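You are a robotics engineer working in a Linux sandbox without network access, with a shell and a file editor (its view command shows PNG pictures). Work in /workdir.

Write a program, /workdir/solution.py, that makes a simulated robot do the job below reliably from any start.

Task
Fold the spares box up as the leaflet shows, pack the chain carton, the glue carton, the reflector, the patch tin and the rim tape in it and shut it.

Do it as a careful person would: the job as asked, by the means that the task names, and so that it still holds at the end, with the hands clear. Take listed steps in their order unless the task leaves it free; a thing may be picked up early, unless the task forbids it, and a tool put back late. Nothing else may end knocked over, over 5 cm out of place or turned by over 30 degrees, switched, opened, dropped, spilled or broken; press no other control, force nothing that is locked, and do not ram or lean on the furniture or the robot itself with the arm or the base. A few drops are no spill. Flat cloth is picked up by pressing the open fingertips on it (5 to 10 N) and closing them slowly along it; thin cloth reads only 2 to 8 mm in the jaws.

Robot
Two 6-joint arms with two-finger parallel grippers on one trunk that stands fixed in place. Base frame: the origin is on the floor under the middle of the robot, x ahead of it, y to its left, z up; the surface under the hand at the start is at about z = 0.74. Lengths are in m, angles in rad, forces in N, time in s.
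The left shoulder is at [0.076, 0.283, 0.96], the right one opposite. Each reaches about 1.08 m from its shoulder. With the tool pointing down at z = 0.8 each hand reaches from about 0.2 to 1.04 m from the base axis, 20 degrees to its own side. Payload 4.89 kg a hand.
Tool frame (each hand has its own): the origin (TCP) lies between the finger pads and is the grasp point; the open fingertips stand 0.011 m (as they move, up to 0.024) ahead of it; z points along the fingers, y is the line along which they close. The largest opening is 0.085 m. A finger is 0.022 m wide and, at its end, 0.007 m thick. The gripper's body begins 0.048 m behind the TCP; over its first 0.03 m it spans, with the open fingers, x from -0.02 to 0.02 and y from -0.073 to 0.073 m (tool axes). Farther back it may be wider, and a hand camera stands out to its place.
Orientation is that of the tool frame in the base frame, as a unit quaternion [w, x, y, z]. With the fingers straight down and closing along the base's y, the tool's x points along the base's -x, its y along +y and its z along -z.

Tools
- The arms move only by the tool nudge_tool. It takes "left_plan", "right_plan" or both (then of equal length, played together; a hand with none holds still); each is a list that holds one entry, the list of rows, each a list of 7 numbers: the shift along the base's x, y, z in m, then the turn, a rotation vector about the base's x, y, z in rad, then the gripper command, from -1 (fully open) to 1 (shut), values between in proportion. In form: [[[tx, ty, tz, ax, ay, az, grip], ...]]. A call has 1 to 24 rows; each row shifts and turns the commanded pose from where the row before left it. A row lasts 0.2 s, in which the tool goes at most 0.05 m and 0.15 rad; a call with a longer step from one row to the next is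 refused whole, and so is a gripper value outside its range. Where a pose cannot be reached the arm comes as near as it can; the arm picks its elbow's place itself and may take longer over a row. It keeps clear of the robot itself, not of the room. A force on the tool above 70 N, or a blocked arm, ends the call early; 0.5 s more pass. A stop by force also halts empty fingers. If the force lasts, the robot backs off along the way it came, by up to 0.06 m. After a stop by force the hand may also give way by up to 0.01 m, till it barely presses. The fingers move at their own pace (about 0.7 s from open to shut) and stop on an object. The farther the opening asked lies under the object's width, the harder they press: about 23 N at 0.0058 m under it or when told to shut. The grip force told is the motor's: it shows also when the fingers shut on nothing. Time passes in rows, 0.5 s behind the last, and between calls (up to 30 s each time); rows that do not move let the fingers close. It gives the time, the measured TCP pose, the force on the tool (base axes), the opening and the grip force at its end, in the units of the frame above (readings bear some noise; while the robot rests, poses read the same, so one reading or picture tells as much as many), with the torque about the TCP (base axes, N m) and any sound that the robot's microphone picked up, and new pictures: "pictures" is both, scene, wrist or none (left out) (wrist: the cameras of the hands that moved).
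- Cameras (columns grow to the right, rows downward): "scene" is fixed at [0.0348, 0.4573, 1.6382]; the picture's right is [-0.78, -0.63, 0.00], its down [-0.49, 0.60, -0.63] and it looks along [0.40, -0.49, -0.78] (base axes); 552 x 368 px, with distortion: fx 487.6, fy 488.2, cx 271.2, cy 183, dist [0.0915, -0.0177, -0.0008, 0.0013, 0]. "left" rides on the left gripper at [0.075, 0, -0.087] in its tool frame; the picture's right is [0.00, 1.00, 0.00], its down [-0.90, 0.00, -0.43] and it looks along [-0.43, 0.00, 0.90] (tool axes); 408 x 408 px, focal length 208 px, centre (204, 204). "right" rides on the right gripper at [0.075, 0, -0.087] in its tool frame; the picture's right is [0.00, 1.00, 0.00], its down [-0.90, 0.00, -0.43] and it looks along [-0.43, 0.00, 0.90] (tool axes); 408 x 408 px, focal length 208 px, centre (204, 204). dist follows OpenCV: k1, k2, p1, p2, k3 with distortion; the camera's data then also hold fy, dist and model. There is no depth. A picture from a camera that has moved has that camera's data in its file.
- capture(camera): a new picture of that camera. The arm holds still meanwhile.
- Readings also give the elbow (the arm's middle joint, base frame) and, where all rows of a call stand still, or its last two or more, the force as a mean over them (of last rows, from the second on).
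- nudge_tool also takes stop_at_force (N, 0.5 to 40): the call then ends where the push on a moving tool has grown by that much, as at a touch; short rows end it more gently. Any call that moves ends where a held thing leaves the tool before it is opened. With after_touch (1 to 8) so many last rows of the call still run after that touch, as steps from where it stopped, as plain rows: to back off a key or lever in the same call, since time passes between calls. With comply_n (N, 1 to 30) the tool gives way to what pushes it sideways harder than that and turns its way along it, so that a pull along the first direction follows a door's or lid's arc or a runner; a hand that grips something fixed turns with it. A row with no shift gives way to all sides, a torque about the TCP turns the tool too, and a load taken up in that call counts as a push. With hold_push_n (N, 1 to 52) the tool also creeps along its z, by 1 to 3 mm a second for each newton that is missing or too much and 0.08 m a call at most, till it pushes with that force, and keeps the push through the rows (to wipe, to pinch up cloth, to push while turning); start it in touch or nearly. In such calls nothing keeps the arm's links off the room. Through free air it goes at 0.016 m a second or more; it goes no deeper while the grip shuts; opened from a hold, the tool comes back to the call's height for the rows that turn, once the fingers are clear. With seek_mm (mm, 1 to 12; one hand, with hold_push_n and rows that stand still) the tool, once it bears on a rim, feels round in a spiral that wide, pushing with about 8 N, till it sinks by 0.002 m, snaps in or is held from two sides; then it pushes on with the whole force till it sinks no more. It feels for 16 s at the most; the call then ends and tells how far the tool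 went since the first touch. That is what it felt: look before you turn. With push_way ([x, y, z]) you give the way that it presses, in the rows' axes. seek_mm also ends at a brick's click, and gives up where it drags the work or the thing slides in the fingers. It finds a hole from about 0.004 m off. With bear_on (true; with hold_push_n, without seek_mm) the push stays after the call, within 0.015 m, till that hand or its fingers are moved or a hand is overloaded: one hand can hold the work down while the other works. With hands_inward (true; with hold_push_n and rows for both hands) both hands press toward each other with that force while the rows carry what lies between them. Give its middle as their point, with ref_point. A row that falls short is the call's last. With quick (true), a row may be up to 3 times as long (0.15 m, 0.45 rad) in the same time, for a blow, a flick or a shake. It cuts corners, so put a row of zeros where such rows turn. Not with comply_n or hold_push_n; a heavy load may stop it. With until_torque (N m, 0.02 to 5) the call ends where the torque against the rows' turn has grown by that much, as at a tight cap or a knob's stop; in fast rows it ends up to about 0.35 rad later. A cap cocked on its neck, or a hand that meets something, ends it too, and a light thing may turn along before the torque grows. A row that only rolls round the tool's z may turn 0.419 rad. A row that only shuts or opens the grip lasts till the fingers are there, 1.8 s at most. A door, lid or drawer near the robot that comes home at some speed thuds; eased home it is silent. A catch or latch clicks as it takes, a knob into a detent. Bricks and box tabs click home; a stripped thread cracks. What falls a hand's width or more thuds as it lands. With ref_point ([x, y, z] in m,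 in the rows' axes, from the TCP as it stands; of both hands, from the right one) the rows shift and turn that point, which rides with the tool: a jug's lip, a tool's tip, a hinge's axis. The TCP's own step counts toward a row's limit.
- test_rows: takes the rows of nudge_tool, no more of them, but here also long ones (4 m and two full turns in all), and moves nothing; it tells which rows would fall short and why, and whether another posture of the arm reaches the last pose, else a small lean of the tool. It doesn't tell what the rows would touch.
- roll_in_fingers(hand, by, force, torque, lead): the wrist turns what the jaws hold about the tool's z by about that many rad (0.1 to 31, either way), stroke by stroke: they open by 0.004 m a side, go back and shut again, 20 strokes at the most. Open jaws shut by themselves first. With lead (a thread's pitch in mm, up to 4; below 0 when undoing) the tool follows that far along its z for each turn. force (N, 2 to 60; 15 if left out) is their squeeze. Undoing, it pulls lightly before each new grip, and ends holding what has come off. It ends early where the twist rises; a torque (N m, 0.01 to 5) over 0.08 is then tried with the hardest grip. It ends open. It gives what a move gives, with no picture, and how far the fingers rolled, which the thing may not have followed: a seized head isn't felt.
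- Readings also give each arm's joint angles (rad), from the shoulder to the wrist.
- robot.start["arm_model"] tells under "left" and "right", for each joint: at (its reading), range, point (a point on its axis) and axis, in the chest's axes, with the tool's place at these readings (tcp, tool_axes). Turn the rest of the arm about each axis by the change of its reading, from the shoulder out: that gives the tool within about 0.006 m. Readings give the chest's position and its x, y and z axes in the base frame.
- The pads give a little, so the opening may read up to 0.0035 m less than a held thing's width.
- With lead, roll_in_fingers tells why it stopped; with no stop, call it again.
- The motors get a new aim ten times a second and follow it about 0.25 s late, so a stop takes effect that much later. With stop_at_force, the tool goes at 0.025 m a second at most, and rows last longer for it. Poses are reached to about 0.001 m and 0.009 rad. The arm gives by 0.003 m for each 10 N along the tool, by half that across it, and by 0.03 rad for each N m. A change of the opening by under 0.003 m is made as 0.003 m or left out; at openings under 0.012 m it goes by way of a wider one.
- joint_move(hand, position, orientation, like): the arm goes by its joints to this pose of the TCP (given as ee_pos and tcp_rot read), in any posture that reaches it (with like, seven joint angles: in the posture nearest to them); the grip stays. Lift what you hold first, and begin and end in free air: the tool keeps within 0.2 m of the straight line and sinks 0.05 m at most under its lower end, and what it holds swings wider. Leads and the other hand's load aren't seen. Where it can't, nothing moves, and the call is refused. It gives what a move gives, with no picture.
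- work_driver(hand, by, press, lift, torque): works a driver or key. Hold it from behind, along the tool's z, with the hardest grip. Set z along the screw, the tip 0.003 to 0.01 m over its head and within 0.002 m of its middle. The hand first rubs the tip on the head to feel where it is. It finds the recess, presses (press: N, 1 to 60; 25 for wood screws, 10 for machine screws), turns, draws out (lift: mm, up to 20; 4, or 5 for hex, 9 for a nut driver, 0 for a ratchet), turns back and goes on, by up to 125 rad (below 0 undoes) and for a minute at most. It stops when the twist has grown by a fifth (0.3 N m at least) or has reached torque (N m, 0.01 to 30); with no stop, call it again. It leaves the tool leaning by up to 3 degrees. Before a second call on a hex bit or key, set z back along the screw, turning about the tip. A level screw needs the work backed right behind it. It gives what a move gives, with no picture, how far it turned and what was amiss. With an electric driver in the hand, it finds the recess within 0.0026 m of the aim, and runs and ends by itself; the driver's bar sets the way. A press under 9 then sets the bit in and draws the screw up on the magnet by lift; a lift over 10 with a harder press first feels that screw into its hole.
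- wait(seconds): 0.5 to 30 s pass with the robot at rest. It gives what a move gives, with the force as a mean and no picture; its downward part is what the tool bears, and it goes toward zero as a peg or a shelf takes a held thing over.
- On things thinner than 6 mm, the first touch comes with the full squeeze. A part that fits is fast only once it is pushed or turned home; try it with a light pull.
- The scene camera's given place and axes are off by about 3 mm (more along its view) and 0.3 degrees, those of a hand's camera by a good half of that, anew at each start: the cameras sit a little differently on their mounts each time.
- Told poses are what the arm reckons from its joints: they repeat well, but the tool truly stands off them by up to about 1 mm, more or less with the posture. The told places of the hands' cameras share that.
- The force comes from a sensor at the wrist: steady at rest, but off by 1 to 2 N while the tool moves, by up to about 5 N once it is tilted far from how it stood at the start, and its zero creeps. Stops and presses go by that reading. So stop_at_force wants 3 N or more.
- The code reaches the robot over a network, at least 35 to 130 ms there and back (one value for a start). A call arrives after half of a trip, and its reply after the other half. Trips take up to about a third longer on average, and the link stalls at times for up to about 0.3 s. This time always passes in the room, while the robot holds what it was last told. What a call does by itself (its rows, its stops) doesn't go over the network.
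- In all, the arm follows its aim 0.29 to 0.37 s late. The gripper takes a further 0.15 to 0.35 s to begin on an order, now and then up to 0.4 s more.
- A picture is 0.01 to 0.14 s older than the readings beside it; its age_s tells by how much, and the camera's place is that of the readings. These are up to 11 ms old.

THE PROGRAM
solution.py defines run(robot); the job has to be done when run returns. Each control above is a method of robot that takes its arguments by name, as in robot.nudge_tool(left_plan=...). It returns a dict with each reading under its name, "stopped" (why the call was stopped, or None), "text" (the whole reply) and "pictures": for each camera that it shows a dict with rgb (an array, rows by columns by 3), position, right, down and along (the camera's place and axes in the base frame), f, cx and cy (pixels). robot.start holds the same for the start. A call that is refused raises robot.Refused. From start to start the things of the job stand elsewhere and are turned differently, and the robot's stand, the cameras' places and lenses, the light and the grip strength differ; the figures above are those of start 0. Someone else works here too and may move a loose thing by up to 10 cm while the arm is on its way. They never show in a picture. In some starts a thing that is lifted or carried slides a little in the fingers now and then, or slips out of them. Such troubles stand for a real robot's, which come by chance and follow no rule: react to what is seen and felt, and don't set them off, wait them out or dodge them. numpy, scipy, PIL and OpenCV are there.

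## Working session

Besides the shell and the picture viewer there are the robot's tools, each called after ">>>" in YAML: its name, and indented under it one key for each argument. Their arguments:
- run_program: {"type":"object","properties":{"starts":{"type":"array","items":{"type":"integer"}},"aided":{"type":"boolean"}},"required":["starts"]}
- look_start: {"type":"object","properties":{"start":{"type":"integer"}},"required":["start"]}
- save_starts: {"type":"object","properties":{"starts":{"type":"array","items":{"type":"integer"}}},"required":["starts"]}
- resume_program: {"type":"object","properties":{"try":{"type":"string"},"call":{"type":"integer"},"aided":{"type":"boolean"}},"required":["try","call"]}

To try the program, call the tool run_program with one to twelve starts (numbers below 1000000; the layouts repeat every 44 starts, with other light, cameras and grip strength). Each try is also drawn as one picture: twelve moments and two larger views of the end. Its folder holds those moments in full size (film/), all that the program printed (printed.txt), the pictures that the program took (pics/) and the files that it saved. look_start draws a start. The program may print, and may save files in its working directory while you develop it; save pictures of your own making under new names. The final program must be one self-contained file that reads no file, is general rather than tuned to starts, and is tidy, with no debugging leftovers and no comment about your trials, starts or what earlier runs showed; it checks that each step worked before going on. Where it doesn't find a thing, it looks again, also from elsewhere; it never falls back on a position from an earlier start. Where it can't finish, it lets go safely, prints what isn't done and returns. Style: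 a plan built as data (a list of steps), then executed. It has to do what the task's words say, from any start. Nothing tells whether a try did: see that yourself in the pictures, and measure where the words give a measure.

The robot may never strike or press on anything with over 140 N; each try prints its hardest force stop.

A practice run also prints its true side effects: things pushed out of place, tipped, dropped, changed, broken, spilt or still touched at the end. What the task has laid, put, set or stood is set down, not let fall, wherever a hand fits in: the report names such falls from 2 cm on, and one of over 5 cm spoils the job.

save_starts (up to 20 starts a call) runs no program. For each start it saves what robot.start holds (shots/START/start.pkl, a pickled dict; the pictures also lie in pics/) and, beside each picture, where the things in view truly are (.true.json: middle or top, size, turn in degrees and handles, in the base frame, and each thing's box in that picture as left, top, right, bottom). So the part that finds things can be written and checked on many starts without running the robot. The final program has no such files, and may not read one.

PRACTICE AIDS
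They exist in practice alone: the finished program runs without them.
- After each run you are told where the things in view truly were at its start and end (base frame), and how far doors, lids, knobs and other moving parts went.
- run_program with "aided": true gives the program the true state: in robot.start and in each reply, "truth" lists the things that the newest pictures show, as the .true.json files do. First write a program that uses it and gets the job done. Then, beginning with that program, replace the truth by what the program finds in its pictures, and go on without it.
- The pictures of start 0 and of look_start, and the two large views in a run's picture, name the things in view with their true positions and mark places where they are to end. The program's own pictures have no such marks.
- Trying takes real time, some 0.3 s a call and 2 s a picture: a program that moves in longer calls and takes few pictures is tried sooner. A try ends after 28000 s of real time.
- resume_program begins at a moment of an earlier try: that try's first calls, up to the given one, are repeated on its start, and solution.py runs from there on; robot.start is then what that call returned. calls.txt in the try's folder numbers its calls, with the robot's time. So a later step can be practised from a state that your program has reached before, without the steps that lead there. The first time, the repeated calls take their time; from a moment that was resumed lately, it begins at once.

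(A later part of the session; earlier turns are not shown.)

>>> run_program:
  starts: [442,443,444,445,448,450,453,455,457,458,460,475]
  aided: false

```text
start 442: the program ran to its end; ended at 787 s after 331 calls; force stops 0; side effects: none; picture: runs/056_start442/film.png
truly, at the start (base frame, m): spares box middle [0.529, -0.238, 0.741], turned 149.0 degrees; chain carton middle [0.683, 0.068, 0.76], turned -175.0 degrees; spares box inside top [0.528, -0.239, 0.743], turned 149.0 degrees; glue carton middle [0.677, 0.137, 0.759], turned 178.0 degrees; reflector middle [0.72, 0.203, 0.758], turned -173.0 degrees; patch tin middle [0.633, 0.218, 0.758], turned -168.0 degrees; rim tape middle [0.705, 0.281, 0.757], turned -178.0 degrees; spares box front wall middle [0.59, -0.136, 0.741], turned to -0.0 degrees (shut 90.0, open 0.0); spares box wall top middle [0.605, -0.11, 0.741], turned to -0.0 degrees (shut 90.0, open 0.0); spares box right front ear middle [0.479, -0.071, 0.741], turned to -0.0 degrees (shut 90.0, open 0.0); spares box right side middle [0.419, -0.172, 0.741], turned to 0.0 degrees (shut 90.0, open 0.0); spares box inner wall middle [0.62, -0.085, 0.741], turned to -0.0 degrees (shut 90.0, open 0.0); spares box left front ear middle [0.699, -0.202, 0.741], turned to -0.0 degrees (shut 90.0, open 0.0); spares box left side middle [0.64, -0.303, 0.741], turned to 0.0 degrees (shut 90.0, open 0.0); spares box back wall middle [0.469, -0.339, 0.741], turned to -0.0 degrees (shut 90.0, open 0.0); spares board middle [0.679, 0.18, 0.744], turned -178.0 degrees
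truly, at the end (base frame, m): spares box middle [0.528, -0.239, 0.741], turned 158.0 degrees; chain carton middle [0.683, 0.068, 0.76], turned -175.0 degrees; spares box inside top [0.528, -0.241, 0.743], turned 158.0 degrees; glue carton middle [0.677, 0.137, 0.759], turned 178.0 degrees; reflector middle [0.72, 0.203, 0.758], turned -173.0 degrees; patch tin middle [0.633, 0.218, 0.758], turned -168.0 degrees; rim tape middle [0.705, 0.281, 0.757], turned -178.0 degrees; spares box lid flap middle [0.417, -0.51, 0.884], turned to 13.0 degrees (shut 90.0, open 0.0); spares box lid middle [0.448, -0.432, 0.816], turned to 12.1 degrees (shut 90.0, open 0.0); spares box right lid wing middle [0.338, -0.393, 0.814], turned to -13.1 degrees (shut 90.0, open 0.0); spares box left lid wing middle [0.556, -0.48, 0.818], turned to 0.0 degrees (shut 90.0, open 0.0); spares box back wall middle [0.484, -0.346, 0.753], turned to 24.8 degrees (shut 90.0, open 0.0); spares box right back ear middle [0.428, -0.293, 0.768], turned to 90.9 degrees (shut 90.0, open 0.0)
truly, parts that move: spares box front wall turns from 90 (shut) to 0 (open) degrees: -0 at the start, -0.1 to 90.6 on the way, 89.5 at the end; spares box wall top turns from 90 (shut) to 0 (open) degrees: -0 at the start, -0.1 to 98.5 on the way, 90.3 at the end; spares box right front ear turns from 90 (shut) to 0 (open) degrees: -0 at the start, -68.8 to 162.5 on the way, 89.6 at the end; spares box right side turns from 90 (shut) to 0 (open) degrees: 0 at the start, 0 to 157.9 on the way, 90.5 at the end; spares box inner wall turns from 90 (shut) to 0 (open) degrees: -0 at the start, -0 to 109.8 on the way, 88.9 at the end; spares box left front ear turns from 90 (shut) to 0 (open) degrees: -0 at the start, -63.3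 to 163.1 on the way, 89.6 at the end; spares box left side turns from 90 (shut) to 0 (open) degrees: 0 at the start, 0 to 156.2 on the way, 90.5 at the end; spares box back wall turns from 90 (shut) to 0 (open) degrees: -0 at the start, -1.3 to 80.2 on the way, 24.8 at the end
Trying again, as the flap is not between the fingers.
Stopped, as the box is nowhere to be seen. Not done: fold the back wall up; pack the chain carton; pack the glue carton; pack the reflector; pack the patch tin; pack the rim tape; fold the far wing up; fold the near wing up; fold the flap up; lift the lid; shut the lid

start 443: the program ran to its end; ended at 792 s after 331 calls; force stops 0; side effects: none; picture: runs/056_start443/film.png
truly, at the start (base frame, m): spares box middle [0.521, -0.223, 0.741], turned 149.0 degrees; chain carton middle [0.544, 0.261, 0.76], turned 80.0 degrees; spares box inside top [0.52, -0.224, 0.743], turned 149.0 degrees; glue carton middle [0.613, 0.249, 0.759], turned 73.0 degrees; reflector middle [0.665, 0.189, 0.758], turned 82.0 degrees; patch tin middle [0.702, 0.27, 0.758], turned 87.0 degrees; rim tape middle [0.743, 0.183, 0.757], turned 77.0 degrees; spares box wall top middle [0.597, -0.096, 0.741], turned to -0.0 degrees (shut 90.0, open 0.0); spares box front wall middle [0.581, -0.121, 0.741], turned to -0.0 degrees (shut 90.0, open 0.0); spares box inner wall middle [0.612, -0.07, 0.741], turned to -0.0 degrees (shut 90.0, open 0.0); spares box right front ear middle [0.471, -0.056, 0.741], turned to -0.0 degrees (shut 90.0, open 0.0); spares box right side middle [0.411, -0.157, 0.741], turned to 0.0 degrees (shut 90.0, open 0.0); spares box left front ear middle [0.691, -0.187, 0.741], turned to -0.0 degrees (shut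 90.0, open 0.0); spares board middle [0.653, 0.235, 0.744], turned 77.0 degrees; box leaflet middle [0.821, -0.198, 0.873], turned -90.0 degrees; spares box left side middle [0.631, -0.289, 0.741], turned to 0.0 degrees (shut 90.0, open 0.0)
truly, at the end (base frame, m): spares box middle [0.52, -0.222, 0.741], turned 157.0 degrees; spares box inside top [0.52, -0.223, 0.743], turned 157.0 degrees; glue carton middle [0.613, 0.249, 0.759], turned 73.0 degrees; reflector middle [0.665, 0.189, 0.758], turned 82.0 degrees; spares box lid flap middle [0.407, -0.493, 0.881], turned to 13.4 degrees (shut 90.0, open 0.0); spares box lid middle [0.439, -0.416, 0.814], turned to 12.2 degrees (shut 90.0, open 0.0); spares box right lid wing middle [0.329, -0.375, 0.812], turned to -13.2 degrees (shut 90.0, open 0.0); spares box left lid wing middle [0.547, -0.464, 0.816], turned to 0.1 degrees (shut 90.0, open 0.0); spares box back wall middle [0.476, -0.329, 0.752], turned to 23.8 degrees (shut 90.0, open 0.0)
truly, parts that move: spares box wall top turns from 90 (shut) to 0 (open) degrees: -0 at the start, -0.1 to 87.7 on the way, 87.5 at the end; spares box front wall turns from 90 (shut) to 0 (open) degrees: -0 at the start, -0.1 to 90.5 on the way, 89.5 at the end; spares box inner wall turns from 90 (shut) to 0 (open) degrees: -0 at the start, -0 to 126.7 on the way, 91.7 at the end; spares box right front ear turns from 90 (shut) to 0 (open) degrees: -0 at the start, -65.4 to 163.9 on the way, 89.6 at the end; spares box right side turns from 90 (shut) to 0 (open) degrees: 0 at the start, 0 to 156.9 on the way, 89.1 at the end; spares box left front ear turns from 90 (shut) to 0 (open) degrees: -0 at the start, -68.2 to 163.1 on the way, 89.6 at the end; spares box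 left side turns from 90 (shut) to 0 (open) degrees: 0 at the start, 0 to 157.7 on the way, 89.1 at the end; spares box back wall turns from 90 (shut) to 0 (open) degrees: -0 at the start, -0 to 79 on the way, 23.8 at the end
Trying again, as the flap is not between the fingers.
Stopped, as the box is nowhere to be seen. Not done: fold the back wall up; pack the chain carton; pack the glue carton; pack the reflector; pack the patch tin; pack the rim tape; fold the far wing up; fold the near wing up; fold the flap up; lift the lid; shut the lid

start 444: the program ran to its end; ended at 1338 s after 574 calls; force stops 0; side effects: none; picture: runs/056_start444/film.png
truly, at the start (base frame, m): spares box middle [0.466, -0.292, 0.741], turned -165.0 degrees; chain carton middle [0.472, 0.116, 0.76], turned 96.0 degrees; spares box inside top [0.466, -0.294, 0.743], turned -165.0 degrees; glue carton middle [0.542, 0.124, 0.759], turned 89.0 degrees; reflector middle [0.608, 0.082, 0.758], turned 98.0 degrees; patch tin middle [0.621, 0.17, 0.758], turned 103.0 degrees; rim tape middle [0.685, 0.098, 0.757], turned 93.0 degrees; box leaflet middle [0.766, -0.275, 0.873], turned -86.0 degrees; spares box left side middle [0.589, -0.258, 0.741], turned to 0.0 degrees (shut 90.0, open 0.0); spares box left back ear middle [0.621, -0.372, 0.741], turned to 0.0 degrees (shut 90.0, open 0.0); spares box back wall middle [0.497, -0.406, 0.741], turned to -0.0 degrees (shut 90.0, open 0.0); spares board middle [0.584, 0.122, 0.744], turned 93.0 degrees; spares box left front ear middle [0.558, -0.145, 0.741], turned to -0.0 degrees (shut 90.0, open 0.0); spares box front wall middle [0.434, -0.178, 0.741], turned to -0.0 degrees (shut 90.0, open 0.0); spares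 box left lid wing middle [0.642, -0.487, 0.741], turned to 0.0 degrees (shut 90.0, open 0.0); spares box wall top middle [0.427, -0.149, 0.741], turned to -0.0 degrees (shut 90.0, open 0.0)
truly, at the end (base frame, m): spares box middle [0.492, -0.206, 0.741], turned 175.0 degrees; chain carton middle [0.455, -0.177, 0.754], turned 85.0 degrees; spares box inside top [0.492, -0.208, 0.743], turned 175.0 degrees; glue carton middle [0.536, -0.218, 0.753], turned -4.0 degrees; reflector middle [0.539, -0.168, 0.752], turned 85.0 degrees; rim tape middle [0.527, -0.262, 0.751], turned 86.0 degrees; spares box right back ear middle [0.412, -0.288, 0.768], turned to 89.5 degrees (shut 90.0, open 0.0)
truly, parts that move: spares box left side turns from 90 (shut) to 0 (open) degrees: 0 at the start, 0 to 154.1 on the way, 89.7 at the end; spares box left back ear turns from 90 (shut) to 0 (open) degrees: 0 at the start, -56.2 to 164 on the way, 89.7 at the end; spares box back wall turns from 90 (shut) to 0 (open) degrees: -0 at the start, -0.1 to 89.6 on the way, 87.8 at the end; spares box left front ear turns from 90 (shut) to 0 (open) degrees: -0 at the start, -56.2 to 162.6 on the way, 89.6 at the end; spares box front wall turns from 90 (shut) to 0 (open) degrees: -0 at the start, -0.1 to 90.7 on the way, 89.5 at the end; spares box left lid wing turns from 90 (shut) to 0 (open) degrees: 0 at the start, 0 to 156.5 on the way, 90.4 at the end; spares box wall top turns from 90 (shut) to 0 (open) degrees: -0 at the start, -0.2 to 85.6 on the way, 84.8 at the end; spares box lid turns from 90 (shut) to 0 (open) degrees: 0 at the start, -0.1 to 94.4 on the way, 94.4 at the end
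The box is folded, packed and shut.

start 445: the program ran to its end; ended at 1364 s after 599 calls; force stops 0; side effects: none; picture: runs/056_start445/film.png
truly, at the start (base frame, m): spares box middle [0.4, -0.154, 0.741], turned -159.0 degrees; chain carton middle [0.556, 0.269, 0.76], turned -95.0 degrees; spares box inside top [0.4, -0.156, 0.743], turned -159.0 degrees; glue carton middle [0.486, 0.275, 0.759], turned -102.0 degrees; reflector middle [0.43, 0.33, 0.758], turned -93.0 degrees; patch tin middle [0.399, 0.247, 0.758], turned -88.0 degrees; spares box left front ear middle [0.478, 0.001, 0.741], turned to -0.0 degrees (shut 90.0, open 0.0); spares box left side middle [0.52, -0.109, 0.741], turned to 0.0 degrees (shut 90.0, open 0.0); box leaflet middle [0.749, -0.153, 0.873], turned -82.0 degrees; spares box left back ear middle [0.561, -0.22, 0.741], turned to 0.0 degrees (shut 90.0, open 0.0); spares box front wall middle [0.358, -0.044, 0.741], turned to -0.0 degrees (shut 90.0, open 0.0); spares box wall top middle [0.348, -0.016, 0.741], turned to -0.0 degrees (shut 90.0, open 0.0); spares box inner wall middle [0.337, 0.012, 0.741], turned to -0.0 degrees (shut 90.0, open 0.0); spares board middle [0.445, 0.285, 0.744], turned -98.0 degrees; inner tube box middle [0.74, 0.6, 0.692], turned -97.0 degrees; spares box back wall middle [0.441, -0.265, 0.741], turned to -0.0 degrees (shut 90.0, open 0.0)
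truly, at the end (base frame, m): spares box middle [0.425, -0.092, 0.741], turned -174.0 degrees; chain carton middle [0.383, -0.071, 0.754], turned 97.0 degrees; spares box inside top [0.426, -0.094, 0.743], turned -174.0 degrees; glue carton middle [0.469, -0.096, 0.753], turned -173.0 degrees; reflector middle [0.463, -0.045, 0.752], turned 97.0 degrees; patch tin middle [0.393, -0.146, 0.752], turned 111.0 degrees; rim tape middle [0.47, -0.141, 0.751], turned 104.0 degrees; spares board middle [0.445, 0.285, 0.744], turned -99.0 degrees
truly, parts that move: spares box left front ear turns from 90 (shut) to 0 (open) degrees: -0 at the start, -62.5 to 163.5 on the way, 89.6 at the end; spares box left side turns from 90 (shut) to 0 (open) degrees: 0 at the start, 0 to 156 on the way, 90 at the end; spares box left back ear turns from 90 (shut) to 0 (open) degrees: 0 at the start, -62.5 to 165.5 on the way, 89.5 at the end; spares box front wall turns from 90 (shut) to 0 (open) degrees: -0 at the start, -0.3 to 90.6 on the way, 89.5 at the end; spares box wall top turns from 90 (shut) to 0 (open) degrees: -0 at the start, -0.2 to 87.1 on the way, 85.5 at the end; spares box inner wall turns from 90 (shut) to 0 (open) degrees: -0 at the start, -0 to 128.2 on the way, 93.7 at the end; spares box back wall turns from 90 (shut) to 0 (open) degrees: -0 at the start, -0.1 to 89 on the way, 87.8 at the end; spares box right lid wing turns from 90 (shut) to 0 (open) degrees: 0 at the start, 0 to 158.1 on the way, 89.7 at the end
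Trying again, as the glue carton is not where it was.
The box is folded, packed and shut.

start 448: the program ran to its end; ended at 1318 s after 578 calls; force stops 0; side effects: none; picture: runs/056_start448/film.png
truly, at the start (base frame, m): spares box middle [0.479, -0.218, 0.741], turned -163.0 degrees; chain carton middle [0.738, 0.183, 0.76], turned -87.0 degrees; spares box inside top [0.48, -0.22, 0.743], turned -163.0 degrees; glue carton middle [0.668, 0.179, 0.759], turned -94.0 degrees; reflector middle [0.604, 0.225, 0.758], turned -85.0 degrees; patch tin middle [0.585, 0.138, 0.758], turned -80.0 degrees; rim tape middle [0.526, 0.213, 0.757], turned -90.0 degrees; spares board middle [0.626, 0.183, 0.744], turned -90.0 degrees; box leaflet middle [0.79, -0.196, 0.873], turned -84.0 degrees; spares box left side middle [0.601, -0.18, 0.741], turned to 0.0 degrees (shut 90.0, open 0.0); spares box left back ear middle [0.637, -0.292, 0.741], turned to 0.0 degrees (shut 90.0, open 0.0); spares box left front ear middle [0.566, -0.068, 0.741], turned to -0.0 degrees (shut 90.0, open 0.0); spares box back wall middle [0.515, -0.331, 0.741], turned to -0.0 degrees (shut 90.0, open 0.0); spares box left lid wing middle [0.662, -0.407, 0.741], turned to 0.0 degrees (shut 90.0, open 0.0); spares box front wall middle [0.444, -0.106, 0.741], turned to -0.0 degrees (shut 90.0, open 0.0); spares box lid middle [0.549, -0.439, 0.741], turned to 0.0 degrees (shut 90.0, open 0.0)
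truly, at the end (base frame, m): spares box middle [0.479, -0.223, 0.741], turned -167.0 degrees; chain carton middle [0.434, -0.21, 0.754], turned -77.0 degrees; spares box inside top [0.48, -0.225, 0.743], turned -167.0 degrees; glue carton middle [0.523, -0.224, 0.753], turned -167.0 degrees; reflector middle [0.51, -0.174, 0.752], turned -77.0 degrees; patch tin middle [0.454, -0.284, 0.752], turned -70.0 degrees; rim tape middle [0.529, -0.268, 0.751], turned -71.0 degrees; spares box right back ear middle [0.429, -0.326, 0.768], turned to 89.8 degrees (shut 90.0, open 0.0)
truly, parts that move: spares box left side turns from 90 (shut) to 0 (open) degrees: 0 at the start, 0 to 156.5 on the way, 89.7 at the end; spares box left back ear turns from 90 (shut) to 0 (open) degrees: 0 at the start, -64.1 to 164.7 on the way, 89.6 at the end; spares box left front ear turns from 90 (shut) to 0 (open) degrees: -0 at the start, -64.1 to 163.9 on the way, 89.6 at the end; spares box back wall turns from 90 (shut) to 0 (open) degrees: -0 at the start, -0.1 to 87.8 on the way, 87.8 at the end; spares box left lid wing turns from 90 (shut) to 0 (open) degrees: 0 at the start, 0 to 156.6 on the way, 90.5 at the end; spares box front wall turns from 90 (shut) to 0 (open) degrees: -0 at the start, -0.2 to 90.6 on the way, 89.5 at the end; spares box lid turns from 90 (shut) to 0 (open) degrees: 0 at the start, -0.1 to 94.4 on the way, 94.4 at the end; spares box right lid wing turns from 90 (shut) to 0 (open) degrees: 0 at the start, 0 to 157.4 on the way, 89.8 at the end
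The box is folded, packed and shut.

start 450: the program ran to its end; ended at 1439 s after 619 calls; force stops 0; side effects: none; picture: runs/056_start450/film.png
truly, at the start (base frame, m): spares box middle [0.396, -0.201, 0.741], turned 169.0 degrees; chain carton middle [0.433, 0.185, 0.76], turned 58.0 degrees; spares box inside top [0.396, -0.203, 0.743], turned 169.0 degrees; glue carton middle [0.492, 0.148, 0.759], turned 51.0 degrees; reflector middle [0.518, 0.074, 0.758], turned 60.0 degrees; patch tin middle [0.583, 0.135, 0.758], turned 65.0 degrees; rim tape middle [0.589, 0.039, 0.757], turned 55.0 degrees; box leaflet middle [0.687, -0.267, 0.873], turned -86.0 degrees; spares box left back ear middle [0.499, -0.341, 0.741], turned to 0.0 degrees (shut 90.0, open 0.0); spares board middle [0.524, 0.121, 0.744], turned 55.0 degrees; spares box left side middle [0.522, -0.226, 0.741], turned to 0.0 degrees (shut 90.0, open 0.0); spares box left lid wing middle [0.466, -0.454, 0.741], turned to 0.0 degrees (shut 90.0, open 0.0); spares box left front ear middle [0.545, -0.111, 0.741], turned to -0.0 degrees (shut 90.0, open 0.0); spares box back wall middle [0.373, -0.317, 0.741], turned to -0.0 degrees (shut 90.0, open 0.0); spares box inner wall middle [0.431, -0.027, 0.741], turned to -0.0 degrees (shut 90.0, open 0.0); spares box lid middle [0.352, -0.428, 0.741], turned to 0.0 degrees (shut 90.0, open 0.0)
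truly, at the end (base frame, m): spares box middle [0.456, -0.358, 0.741], turned -174.0 degrees; spares box inside top [0.456, -0.36, 0.743], turned -174.0 degrees; spares box right back ear middle [0.393, -0.453, 0.768], turned to 89.5 degrees (shut 90.0, open 0.0); spares box back wall middle [0.465, -0.45, 0.768], turned to 87.7 degrees (shut 90.0, open 0.0); spares box right lid wing middle [0.36, -0.372, 0.77], turned to 89.6 degrees (shut 90.0, open 0.0); spares box right side middle [0.355, -0.368, 0.768], turned to 89.7 degrees (shut 90.0, open 0.0); spares box lid middle [0.457, -0.365, 0.791], turned to 94.3 degrees (shut 90.0, open 0.0); spares box left back ear middle [0.537, -0.439, 0.768], turned to 89.5 degrees (shut 90.0, open 0.0); spares box wall top middle [0.447, -0.27, 0.795], turned to 84.2 degrees (shut 90.0, open 0.0); spares box right front ear middle [0.375, -0.277, 0.768], turned to 89.6 degrees (shut 90.0, open 0.0)
truly, parts that move: spares box left back ear turns from 90 (shut) to 0 (open) degrees: 0 at the start, -61.7 to 165.9 on the way, 89.5 at the end; spares box left side turns from 90 (shut) to 0 (open) degrees: 0 at the start, 0 to 155.8 on the way, 89.6 at the end; spares box left lid wing turns from 90 (shut) to 0 (open) degrees: 0 at the start, 0 to 155.6 on the way, 90 at the end; spares box left front ear turns from 90 (shut) to 0 (open) degrees: -0 at the start, -61.8 to 163.6 on the way, 89.6 at the end; spares box back wall turns from 90 (shut) to 0 (open) degrees: -0 at the start, -0.1 to 89.1 on the way, 87.7 at the end; spares box inner wall turns from 90 (shut) to 0 (open) degrees: -0 at the start, -0 to 130 on the way, 95 at the end; spares box lid turns from 90 (shut) to 0 (open) degrees: 0 at the start, -0.1 to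 94.3 on the way, 94.3 at the end; spares box front wall turns from 90 (shut) to 0 (open) degrees: -0 at the start, -0.1 to 90.6 on the way, 89.5 at the end
The box is folded, packed and shut.

start 453: the program ran to its end; ended at 1362 s after 591 calls; force stops 0; side effects: none; picture: runs/056_start453/film.png
truly, at the start (base frame, m): spares box middle [0.438, -0.156, 0.741], turned -171.0 degrees; chain carton middle [0.608, 0.302, 0.76], turned -10.0 degrees; spares box inside top [0.438, -0.157, 0.743], turned -171.0 degrees; glue carton middle [0.597, 0.233, 0.759], turned -17.0 degrees; reflector middle [0.538, 0.181, 0.758], turned -8.0 degrees; patch tin middle [0.618, 0.144, 0.758], turned -3.0 degrees; rim tape middle [0.532, 0.102, 0.757], turned -13.0 degrees; spares box left side middle [0.564, -0.136, 0.741], turned to 0.0 degrees (shut 90.0, open 0.0); spares box left back ear middle [0.583, -0.252, 0.741], turned to 0.0 degrees (shut 90.0, open 0.0); box leaflet middle [0.798, -0.225, 0.873], turned -86.0 degrees; spares board middle [0.583, 0.193, 0.744], turned -13.0 degrees; spares box back wall middle [0.456, -0.272, 0.741], turned to -0.0 degrees (shut 90.0, open 0.0); spares box left front ear middle [0.546, -0.019, 0.741], turned to -0.0 degrees (shut 90.0, open 0.0); spares box left lid wing middle [0.591, -0.369, 0.741], turned to 0.0 degrees (shut 90.0, open 0.0); spares box lid middle [0.474, -0.384, 0.741], turned to 0.0 degrees (shut 90.0, open 0.0); spares box front wall middle [0.419, -0.039, 0.741], turned to -0.0 degrees (shut 90.0, open 0.0)
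truly, at the end (base frame, m): spares box middle [0.445, -0.185, 0.741], turned -167.0 degrees; chain carton middle [0.398, -0.168, 0.754], turned -77.0 degrees; spares box inside top [0.445, -0.187, 0.743], turned -167.0 degrees; glue carton middle [0.487, -0.185, 0.753], turned -167.0 degrees; reflector middle [0.475, -0.134, 0.752], turned -77.0 degrees; patch tin middle [0.419, -0.246, 0.752], turned -54.0 degrees; rim tape middle [0.492, -0.228, 0.751], turned -73.0 degrees; spares box right back ear middle [0.394, -0.287, 0.768], turned to 89.5 degrees (shut 90.0, open 0.0)
truly, parts that move: spares box left side turns from 90 (shut) to 0 (open) degrees: 0 at the start, 0 to 156.5 on the way, 89.7 at the end; spares box left back ear turns from 90 (shut) to 0 (open) degrees: 0 at the start, -64.1 to 163.7 on the way, 89.5 at the end; spares box back wall turns from 90 (shut) to 0 (open) degrees: -0 at the start, -0.1 to 87.7 on the way, 87.7 at the end; spares box left front ear turns from 90 (shut) to 0 (open) degrees: -0 at the start, -64.2 to 162.6 on the way, 89.6 at the end; spares box left lid wing turns from 90 (shut) to 0 (open) degrees: 0 at the start, 0 to 157.6 on the way, 91.1 at the end; spares box lid turns from 90 (shut) to 0 (open) degrees: 0 at the start, -0.1 to 94.4 on the way, 94.4 at the end; spares box front wall turns from 90 (shut) to 0 (open) degrees: -0 at the start, -0.1 to 90.6 on the way, 89.5 at the end; spares box wall top turns from 90 (shut) to 0 (open) degrees: -0 at the start, -0.3 to 86.5 on the way, 85.7 at the end
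The box is folded, packed and shut.

start 455: the program ran to its end; ended at 1285 s after 555 calls; force stops 0; side effects: none; picture: runs/056_start455/film.png
truly, at the start (base frame, m): spares box middle [0.485, -0.085, 0.741], turned -180.0 degrees; chain carton middle [0.53, 0.238, 0.76], turned 73.0 degrees; spares box inside top [0.485, -0.087, 0.743], turned -180.0 degrees; glue carton middle [0.597, 0.218, 0.759], turned 66.0 degrees; reflector middle [0.641, 0.153, 0.758], turned 75.0 degrees; patch tin middle [0.688, 0.228, 0.758], turned 80.0 degrees; rim tape middle [0.719, 0.137, 0.757], turned 70.0 degrees; box leaflet middle [0.765, -0.17, 0.873], turned -90.0 degrees; spares box left back ear middle [0.614, -0.202, 0.741], turned to 0.0 degrees (shut 90.0, open 0.0); spares box back wall middle [0.486, -0.204, 0.741], turned to -0.0 degrees (shut 90.0, open 0.0); spares box left lid wing middle [0.605, -0.319, 0.741], turned to 0.0 degrees (shut 90.0, open 0.0); spares box left side middle [0.613, -0.084, 0.741], turned to 0.0 degrees (shut 90.0, open 0.0); spares box lid middle [0.487, -0.317, 0.741], turned to 0.0 degrees (shut 90.0, open 0.0); spares box right back ear middle [0.358, -0.204, 0.741], turned to 0.0 degrees (shut 90.0, open 0.0); spares box left front ear middle [0.612, 0.033, 0.741], turned to -0.0 degrees (shut 90.0, open 0.0); spares box lid flap middle [0.488, -0.425, 0.741], turned to 0.0 degrees (shut 90.0, open 0.0)
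truly, at the end (base frame, m): spares box middle [0.437, -0.095, 0.741], turned -165.0 degrees; chain carton middle [0.391, -0.083, 0.754], turned -73.0 degrees; spares box inside top [0.438, -0.097, 0.743], turned -165.0 degrees; glue carton middle [0.478, -0.094, 0.753], turned -165.0 degrees; reflector middle [0.466, -0.045, 0.752], turned -74.0 degrees; patch tin middle [0.415, -0.155, 0.752], turned -81.0 degrees; rim tape middle [0.489, -0.137, 0.751], turned -71.0 degrees
truly, parts that move: spares box left back ear turns from 90 (shut) to 0 (open) degrees: 0 at the start, -68 to 163 on the way, 89.5 at the end; spares box back wall turns from 90 (shut) to 0 (open) degrees: -0 at the start, -0.1 to 89.7 on the way, 87.8 at the end; spares box left lid wing turns from 90 (shut) to 0 (open) degrees: 0 at the start, 0 to 159.9 on the way, 92.5 at the end; spares box left side turns from 90 (shut) to 0 (open) degrees: 0 at the start, 0 to 157.7 on the way, 89.7 at the end; spares box lid turns from 90 (shut) to 0 (open) degrees: 0 at the start, -0.1 to 94.4 on the way, 94.4 at the end; spares box right back ear turns from 90 (shut) to 0 (open) degrees: 0 at the start, -69.5 to 163.5 on the way, 89.5 at the end; spares box left front ear turns from 90 (shut) to 0 (open) degrees: -0 at the start, -68.1 to 164.5 on the way, 89.6 at the end; spares box lid flap turns from 90 (shut) to 0 (open) degrees: 0 at the start, 0 to 121.4 on the way, 85.4 at the end
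The box is folded, packed and shut.

start 457: the program ran to its end; ended at 1243 s after 534 calls; force stops 0; side effects: none; picture: runs/056_start457/film.png
truly, at the start (base frame, m): spares box middle [0.51, -0.267, 0.741], turned -171.0 degrees; chain carton middle [0.503, 0.258, 0.76], turned 44.0 degrees; spares box inside top [0.51, -0.269, 0.743], turned -171.0 degrees; glue carton middle [0.551, 0.208, 0.759], turned 37.0 degrees; reflector middle [0.558, 0.129, 0.758], turned 46.0 degrees; patch tin middle [0.636, 0.172, 0.758], turned 51.0 degrees; rim tape middle [0.618, 0.078, 0.757], turned 41.0 degrees; box leaflet middle [0.851, -0.236, 0.873], turned -86.0 degrees; spares box left side middle [0.637, -0.248, 0.741], turned to 0.0 degrees (shut 90.0, open 0.0); spares box left front ear middle [0.618, -0.132, 0.741], turned to -0.0 degrees (shut 90.0, open 0.0); spares board middle [0.576, 0.173, 0.744], turned 41.0 degrees; spares box left back ear middle [0.654, -0.364, 0.741], turned to 0.0 degrees (shut 90.0, open 0.0); spares box front wall middle [0.492, -0.15, 0.741], turned to -0.0 degrees (shut 90.0, open 0.0); spares box wall top middle [0.487, -0.121, 0.741], turned to -0.0 degrees (shut 90.0, open 0.0); spares box inner wall middle [0.483, -0.092, 0.741], turned to -0.0 degrees (shut 90.0, open 0.0); spares box back wall middle [0.528, -0.384, 0.741], turned to -0.0 degrees (shut 90.0, open 0.0)
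truly, at the end (base frame, m): spares box middle [0.512, -0.27, 0.741], turned -169.0 degrees; spares box inside top [0.512, -0.271, 0.743], turned -169.0 degrees; rim tape middle [0.561, -0.315, 0.751], turned -104.0 degrees; spares box right back ear middle [0.459, -0.371, 0.768], turned to 89.8 degrees (shut 90.0, open 0.0); spares box back wall middle [0.53, -0.361, 0.768], turned to 87.8 degrees (shut 90.0, open 0.0); spares box right lid wing middle [0.418, -0.293, 0.77], turned to 89.7 degrees (shut 90.0, open 0.0); spares box right side middle [0.412, -0.29, 0.768], turned to 89.7 degrees (shut 90.0, open 0.0)
truly, parts that move: spares box left side turns from 90 (shut) to 0 (open) degrees: 0 at the start, 0 to 152.9 on the way, 89.7 at the end; spares box left front ear turns from 90 (shut) to 0 (open) degrees: -0 at the start, -52 to 163.1 on the way, 89.6 at the end; spares box left back ear turns from 90 (shut) to 0 (open) degrees: 0 at the start, -51.9 to 164.6 on the way, 89.8 at the end; spares box front wall turns from 90 (shut) to 0 (open) degrees: -0 at the start, -0 to 90.5 on the way, 89.5 at the end; spares box wall top turns from 90 (shut) to 0 (open) degrees: -0 at the start, -0.1 to 85.7 on the way, 85 at the end; spares box inner wall turns from 90 (shut) to 0 (open) degrees: -0 at the start, -0 to 123.7 on the way, 94.2 at the end; spares box back wall turns from 90 (shut) to 0 (open) degrees: -0 at the start, -0.1 to 88.8 on the way, 87.8 at the end; spares box right side turns from 90 (shut) to 0 (open) degrees: 0 at the start, 0 to 158.5 on the way, 89.7 at the end
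The box is folded, packed and shut.

start 458: the program ran to its end; ended at 1426 s after 609 calls; force stops 0; side effects: none; picture: runs/056_start458/film.png
truly, at the start (base frame, m): spares box middle [0.553, -0.1, 0.741], turned 169.0 degrees; chain carton middle [0.703, 0.17, 0.76], turned -115.0 degrees; spares box inside top [0.552, -0.102, 0.743], turned 169.0 degrees; glue carton middle [0.639, 0.199, 0.759], turned -122.0 degrees; reflector middle [0.604, 0.269, 0.758], turned -113.0 degrees; patch tin middle [0.547, 0.201, 0.758], turned -108.0 degrees; rim tape middle [0.529, 0.295, 0.757], turned -118.0 degrees; spares box left back ear middle [0.657, -0.24, 0.741], turned to 0.0 degrees (shut 90.0, open 0.0); spares box left side middle [0.679, -0.124, 0.741], turned to 0.0 degrees (shut 90.0, open 0.0); box leaflet middle [0.849, -0.213, 0.873], turned -99.0 degrees; spares box back wall middle [0.531, -0.216, 0.741], turned to -0.0 degrees (shut 90.0, open 0.0); spares board middle [0.604, 0.222, 0.744], turned -118.0 degrees; spares box left lid wing middle [0.625, -0.353, 0.741], turned to 0.0 degrees (shut 90.0, open 0.0); spares box lid middle [0.51, -0.327, 0.741], turned to 0.0 degrees (shut 90.0, open 0.0); spares box left front ear middle [0.7, -0.009, 0.741], turned to -0.0 degrees (shut 90.0, open 0.0); spares box front wall middle [0.575, 0.016, 0.741], turned to -0.0 degrees (shut 90.0, open 0.0)
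truly, at the end (base frame, m): spares box middle [0.544, -0.122, 0.741], turned 171.0 degrees; chain carton middle [0.509, -0.091, 0.754], turned 81.0 degrees; spares box inside top [0.544, -0.124, 0.743], turned 171.0 degrees; glue carton middle [0.582, -0.137, 0.753], turned 171.0 degrees; patch tin middle [0.497, -0.166, 0.752], turned 69.0 degrees
truly, parts that move: spares box left back ear turns from 90 (shut) to 0 (open) degrees: 0 at the start, -66.7 to 164 on the way, 90.1 at the end; spares box left side turns from 90 (shut) to 0 (open) degrees: 0 at the start, 0 to 157.3 on the way, 89.6 at the end; spares box back wall turns from 90 (shut) to 0 (open) degrees: -0 at the start, -0.1 to 90.4 on the way, 87.8 at the end; spares box left lid wing turns from 90 (shut) to 0 (open) degrees: 0 at the start, 0 to 157.8 on the way, 91.2 at the end; spares box lid turns from 90 (shut) to 0 (open) degrees: 0 at the start, -0.1 to 94.2 on the way, 94.2 at the end; spares box left front ear turns from 90 (shut) to 0 (open) degrees: -0 at the start, -66.7 to 162.2 on the way, 89.6 at the end; spares box front wall turns from 90 (shut) to 0 (open) degrees: -0 at the start, -0.1 to 90.5 on the way, 89.5 at the end; spares box inner wall turns from 90 (shut) to 0 (open) degrees: -0 at the start, -0 to 124.5 on the way, 93.4 at the end
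Trying again, as the glue carton is not where it was.
The box is folded, packed and shut.

start 460: the program ran to its end; ended at 827 s after 358 calls; force stops 0; side effects: none; picture: runs/056_start460/film.png
truly, at the start (base frame, m): spares box middle [0.446, -0.214, 0.741], turned 156.0 degrees; chain carton middle [0.384, 0.079, 0.76], turned 146.0 degrees; spares box inside top [0.445, -0.215, 0.743], turned 156.0 degrees; glue carton middle [0.423, 0.137, 0.759], turned 139.0 degrees; reflector middle [0.498, 0.161, 0.758], turned 148.0 degrees; patch tin middle [0.439, 0.227, 0.758], turned 153.0 degrees; rim tape middle [0.535, 0.23, 0.757], turned 143.0 degrees; spares box front wall middle [0.495, -0.106, 0.741], turned to -0.0 degrees (shut 90.0, open 0.0); spares box left front ear middle [0.611, -0.159, 0.741], turned to -0.0 degrees (shut 90.0, open 0.0); spares box wall top middle [0.507, -0.079, 0.741], turned to -0.0 degrees (shut 90.0, open 0.0); spares box left side middle [0.563, -0.267, 0.741], turned to -0.0 degrees (shut 90.0, open 0.0); spares box inner wall middle [0.519, -0.052, 0.741], turned to -0.0 degrees (shut 90.0, open 0.0); box leaflet middle [0.79, -0.249, 0.873], turned -80.0 degrees; spares box right front ear middle [0.378, -0.054, 0.741], turned to 0.0 degrees (shut 90.0, open 0.0); spares box right side middle [0.329, -0.161, 0.741], turned to 0.0 degrees (shut 90.0, open 0.0); spares box back wall middle [0.397, -0.322, 0.741], turned to -0.0 degrees (shut 90.0, open 0.0)
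truly, at the end (base frame, m): spares box middle [0.503, -0.159, 0.741], turned 164.0 degrees; chain carton middle [0.384, 0.079, 0.76], turned 146.0 degrees; spares box inside top [0.503, -0.161, 0.743], turned 164.0 degrees; glue carton middle [0.423, 0.137, 0.759], turned 139.0 degrees; reflector middle [0.498, 0.161, 0.758], turned 148.0 degrees; patch tin middle [0.439, 0.227, 0.758], turned 153.0 degrees; rim tape middle [0.535, 0.23, 0.757], turned 143.0 degrees; spares box lid flap middle [0.424, -0.44, 0.885], turned to 13.4 degrees (shut 90.0, open 0.0); spares box right lid wing middle [0.332, -0.334, 0.814], turned to -12.1 degrees (shut 90.0, open 0.0); spares box lid middle [0.446, -0.36, 0.816], turned to 12.2 degrees (shut 90.0, open 0.0); spares box left lid wing middle [0.559, -0.395, 0.818], turned to 0.2 degrees (shut 90.0, open 0.0); spares board middle [0.451, 0.168, 0.744], turned 143.0 degrees
truly, parts that move: spares box front wall turns from 90 (shut) to 0 (open) degrees: -0 at the start, -0.1 to 90.5 on the way, 89.5 at the end; spares box left front ear turns from 90 (shut) to 0 (open) degrees: -0 at the start, -66 to 163 on the way, 89.6 at the end; spares box wall top turns from 90 (shut) to 0 (open) degrees: -0 at the start, -0.1 to 98 on the way, 90.6 at the end; spares box left side turns from 90 (shut) to 0 (open) degrees: -0 at the start, -0 to 157.1 on the way, 90 at the end; spares box inner wall turns from 90 (shut) to 0 (open) degrees: -0 at the start, -0 to 109.2 on the way, 88.7 at the end; spares box right front ear turns from 90 (shut) to 0 (open) degrees: 0 at the start, -68.3 to 162.5 on the way, 89.6 at the end; spares box right side turns from 90 (shut) to 0 (open) degrees: 0 at the start, 0 to 157.8 on the way, 90.2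 at the end; spares box back wall turns from 90 (shut) to 0 (open) degrees: -0 at the start, -0.1 to 80.4 on the way, 24.8 at the end
Trying again, as the flap is not between the fingers.
Stopped, as the box is nowhere to be seen. Not done: fold the back wall up; pack the chain carton; pack the glue carton; pack the reflector; pack the patch tin; pack the rim tape; fold the far wing up; fold the near wing up; fold the flap up; lift the lid; shut the lid

start 475: the program ran to its end; ended at 1371 s after 588 calls; force stops 0; side effects: none; picture: runs/056_start475/film.png
truly, at the start (base frame, m): spares box middle [0.727, -0.173, 0.741], turned -134.0 degrees; chain carton middle [0.493, 0.027, 0.76], turned 134.0 degrees; spares box inside top [0.729, -0.174, 0.743], turned -134.0 degrees; glue carton middle [0.543, 0.076, 0.759], turned 127.0 degrees; reflector middle [0.622, 0.084, 0.758], turned 136.0 degrees; patch tin middle [0.578, 0.161, 0.758], turned 141.0 degrees; rim tape middle [0.673, 0.144, 0.757], turned 131.0 degrees; spares box right side middle [0.639, -0.266, 0.741], turned to 0.0 degrees (shut 90.0, open 0.0); spares box right back ear middle [0.724, -0.346, 0.741], turned to 0.0 degrees (shut 90.0, open 0.0); spares box right front ear middle [0.554, -0.184, 0.741], turned to -0.0 degrees (shut 90.0, open 0.0); spares box back wall middle [0.813, -0.254, 0.741], turned to -0.0 degrees (shut 90.0, open 0.0); spares board middle [0.578, 0.101, 0.744], turned 131.0 degrees; spares box front wall middle [0.642, -0.091, 0.741], turned to -0.0 degrees (shut 90.0, open 0.0); spares box right lid wing middle [0.816, -0.42, 0.741], turned to 0.0 degrees (shut 90.0, open 0.0); spares box wall top middle [0.62, -0.071, 0.741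], turned to -0.0 degrees (shut 90.0, open 0.0); spares box inner wall middle [0.599, -0.05, 0.741], turned to -0.0 degrees (shut 90.0, open 0.0)
truly, at the end (base frame, m): spares box middle [0.67, -0.124, 0.741], turned -158.0 degrees; spares box inside top [0.67, -0.126, 0.743], turned -158.0 degrees; reflector middle [0.692, -0.071, 0.752], turned -67.0 degrees; rim tape middle [0.726, -0.16, 0.751], turned -78.0 degrees
truly, parts that move: spares box right side turns from 90 (shut) to 0 (open) degrees: 0 at the start, 0 to 154.3 on the way, 89.8 at the end; spares box right back ear turns from 90 (shut) to 0 (open) degrees: 0 at the start, -57 to 164.5 on the way, 89.5 at the end; spares box right front ear turns from 90 (shut) to 0 (open) degrees: -0 at the start, -57 to 164 on the way, 89.6 at the end; spares box back wall turns from 90 (shut) to 0 (open) degrees: -0 at the start, -0.1 to 89.6 on the way, 87.8 at the end; spares box front wall turns from 90 (shut) to 0 (open) degrees: -0 at the start, -0.2 to 90.6 on the way, 89.5 at the end; spares box right lid wing turns from 90 (shut) to 0 (open) degrees: 0 at the start, -1.6 to 153.1 on the way, 88.5 at the end; spares box wall top turns from 90 (shut) to 0 (open) degrees: -0 at the start, -0.4 to 84.3 on the way, 83.5 at the end; spares box inner wall turns from 90 (shut) to 0 (open) degrees: -0 at the start, -0 to 127.6 on the way, 95.7 at the end
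The box is folded, packed and shut.
```

```bash
cd /workdir; tail -32 runs/056_start442/calls.txt | tr '\n' ';'; ls runs/056_start442/pics | tail -24 | tr '\n' ' '; ls runs/056_start442/film
```

```text
300 721.0 s nudge_tool;301 723.1 s nudge_tool;302 725.9 s wait;303 727.2 s nudge_tool;304 728.3 s wait;305 733.5 s nudge_tool;306 735.4 s nudge_tool;307 740.9 s nudge_tool;308 743.6 s nudge_tool;309 745.4 s nudge_tool;310 750.9 s nudge_tool;311 753.6 s nudge_tool;312 754.5 s nudge_tool;313 758.2 s nudge_tool;314 759.2 s nudge_tool;315 759.3 s capture;316 759.4 s capture;317 763.6 s nudge_tool;318 764.5 s nudge_tool;319 764.6 s capture;320 764.8 s capture;321 770.4 s nudge_tool;322 771.3 s nudge_tool;323 771.4 s capture;324 771.6 s capture;325 774.8 s nudge_tool;326 775.7 s nudge_tool;327 775.8 s capture;328 776.0 s capture;329 779.2 s nudge_tool;330 784.7 s nudge_tool;331 787.4 s nudge_tool;267_left.json 267_left.png 273_left.json 273_left.png 317_right.json 317_right.png 323_right.json 323_right.png 361_right.json 361_right.png 362_scene.json 362_scene.png 365_right.json 365_right.png 366_scene.json 366_scene.png 369_right.json 369_right.png 370_scene.json 370_scene.png 373_right.json 373_right.png 374_scene.json 374_scene.png 00_0s.png
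01_34s.png
02_79s.png
03_105s.png
04_166s.png
05_212s.png
06_314s.png
07_392s.png
08_549s.png
09_680s.png
10_772s.png
11_787s.png
```

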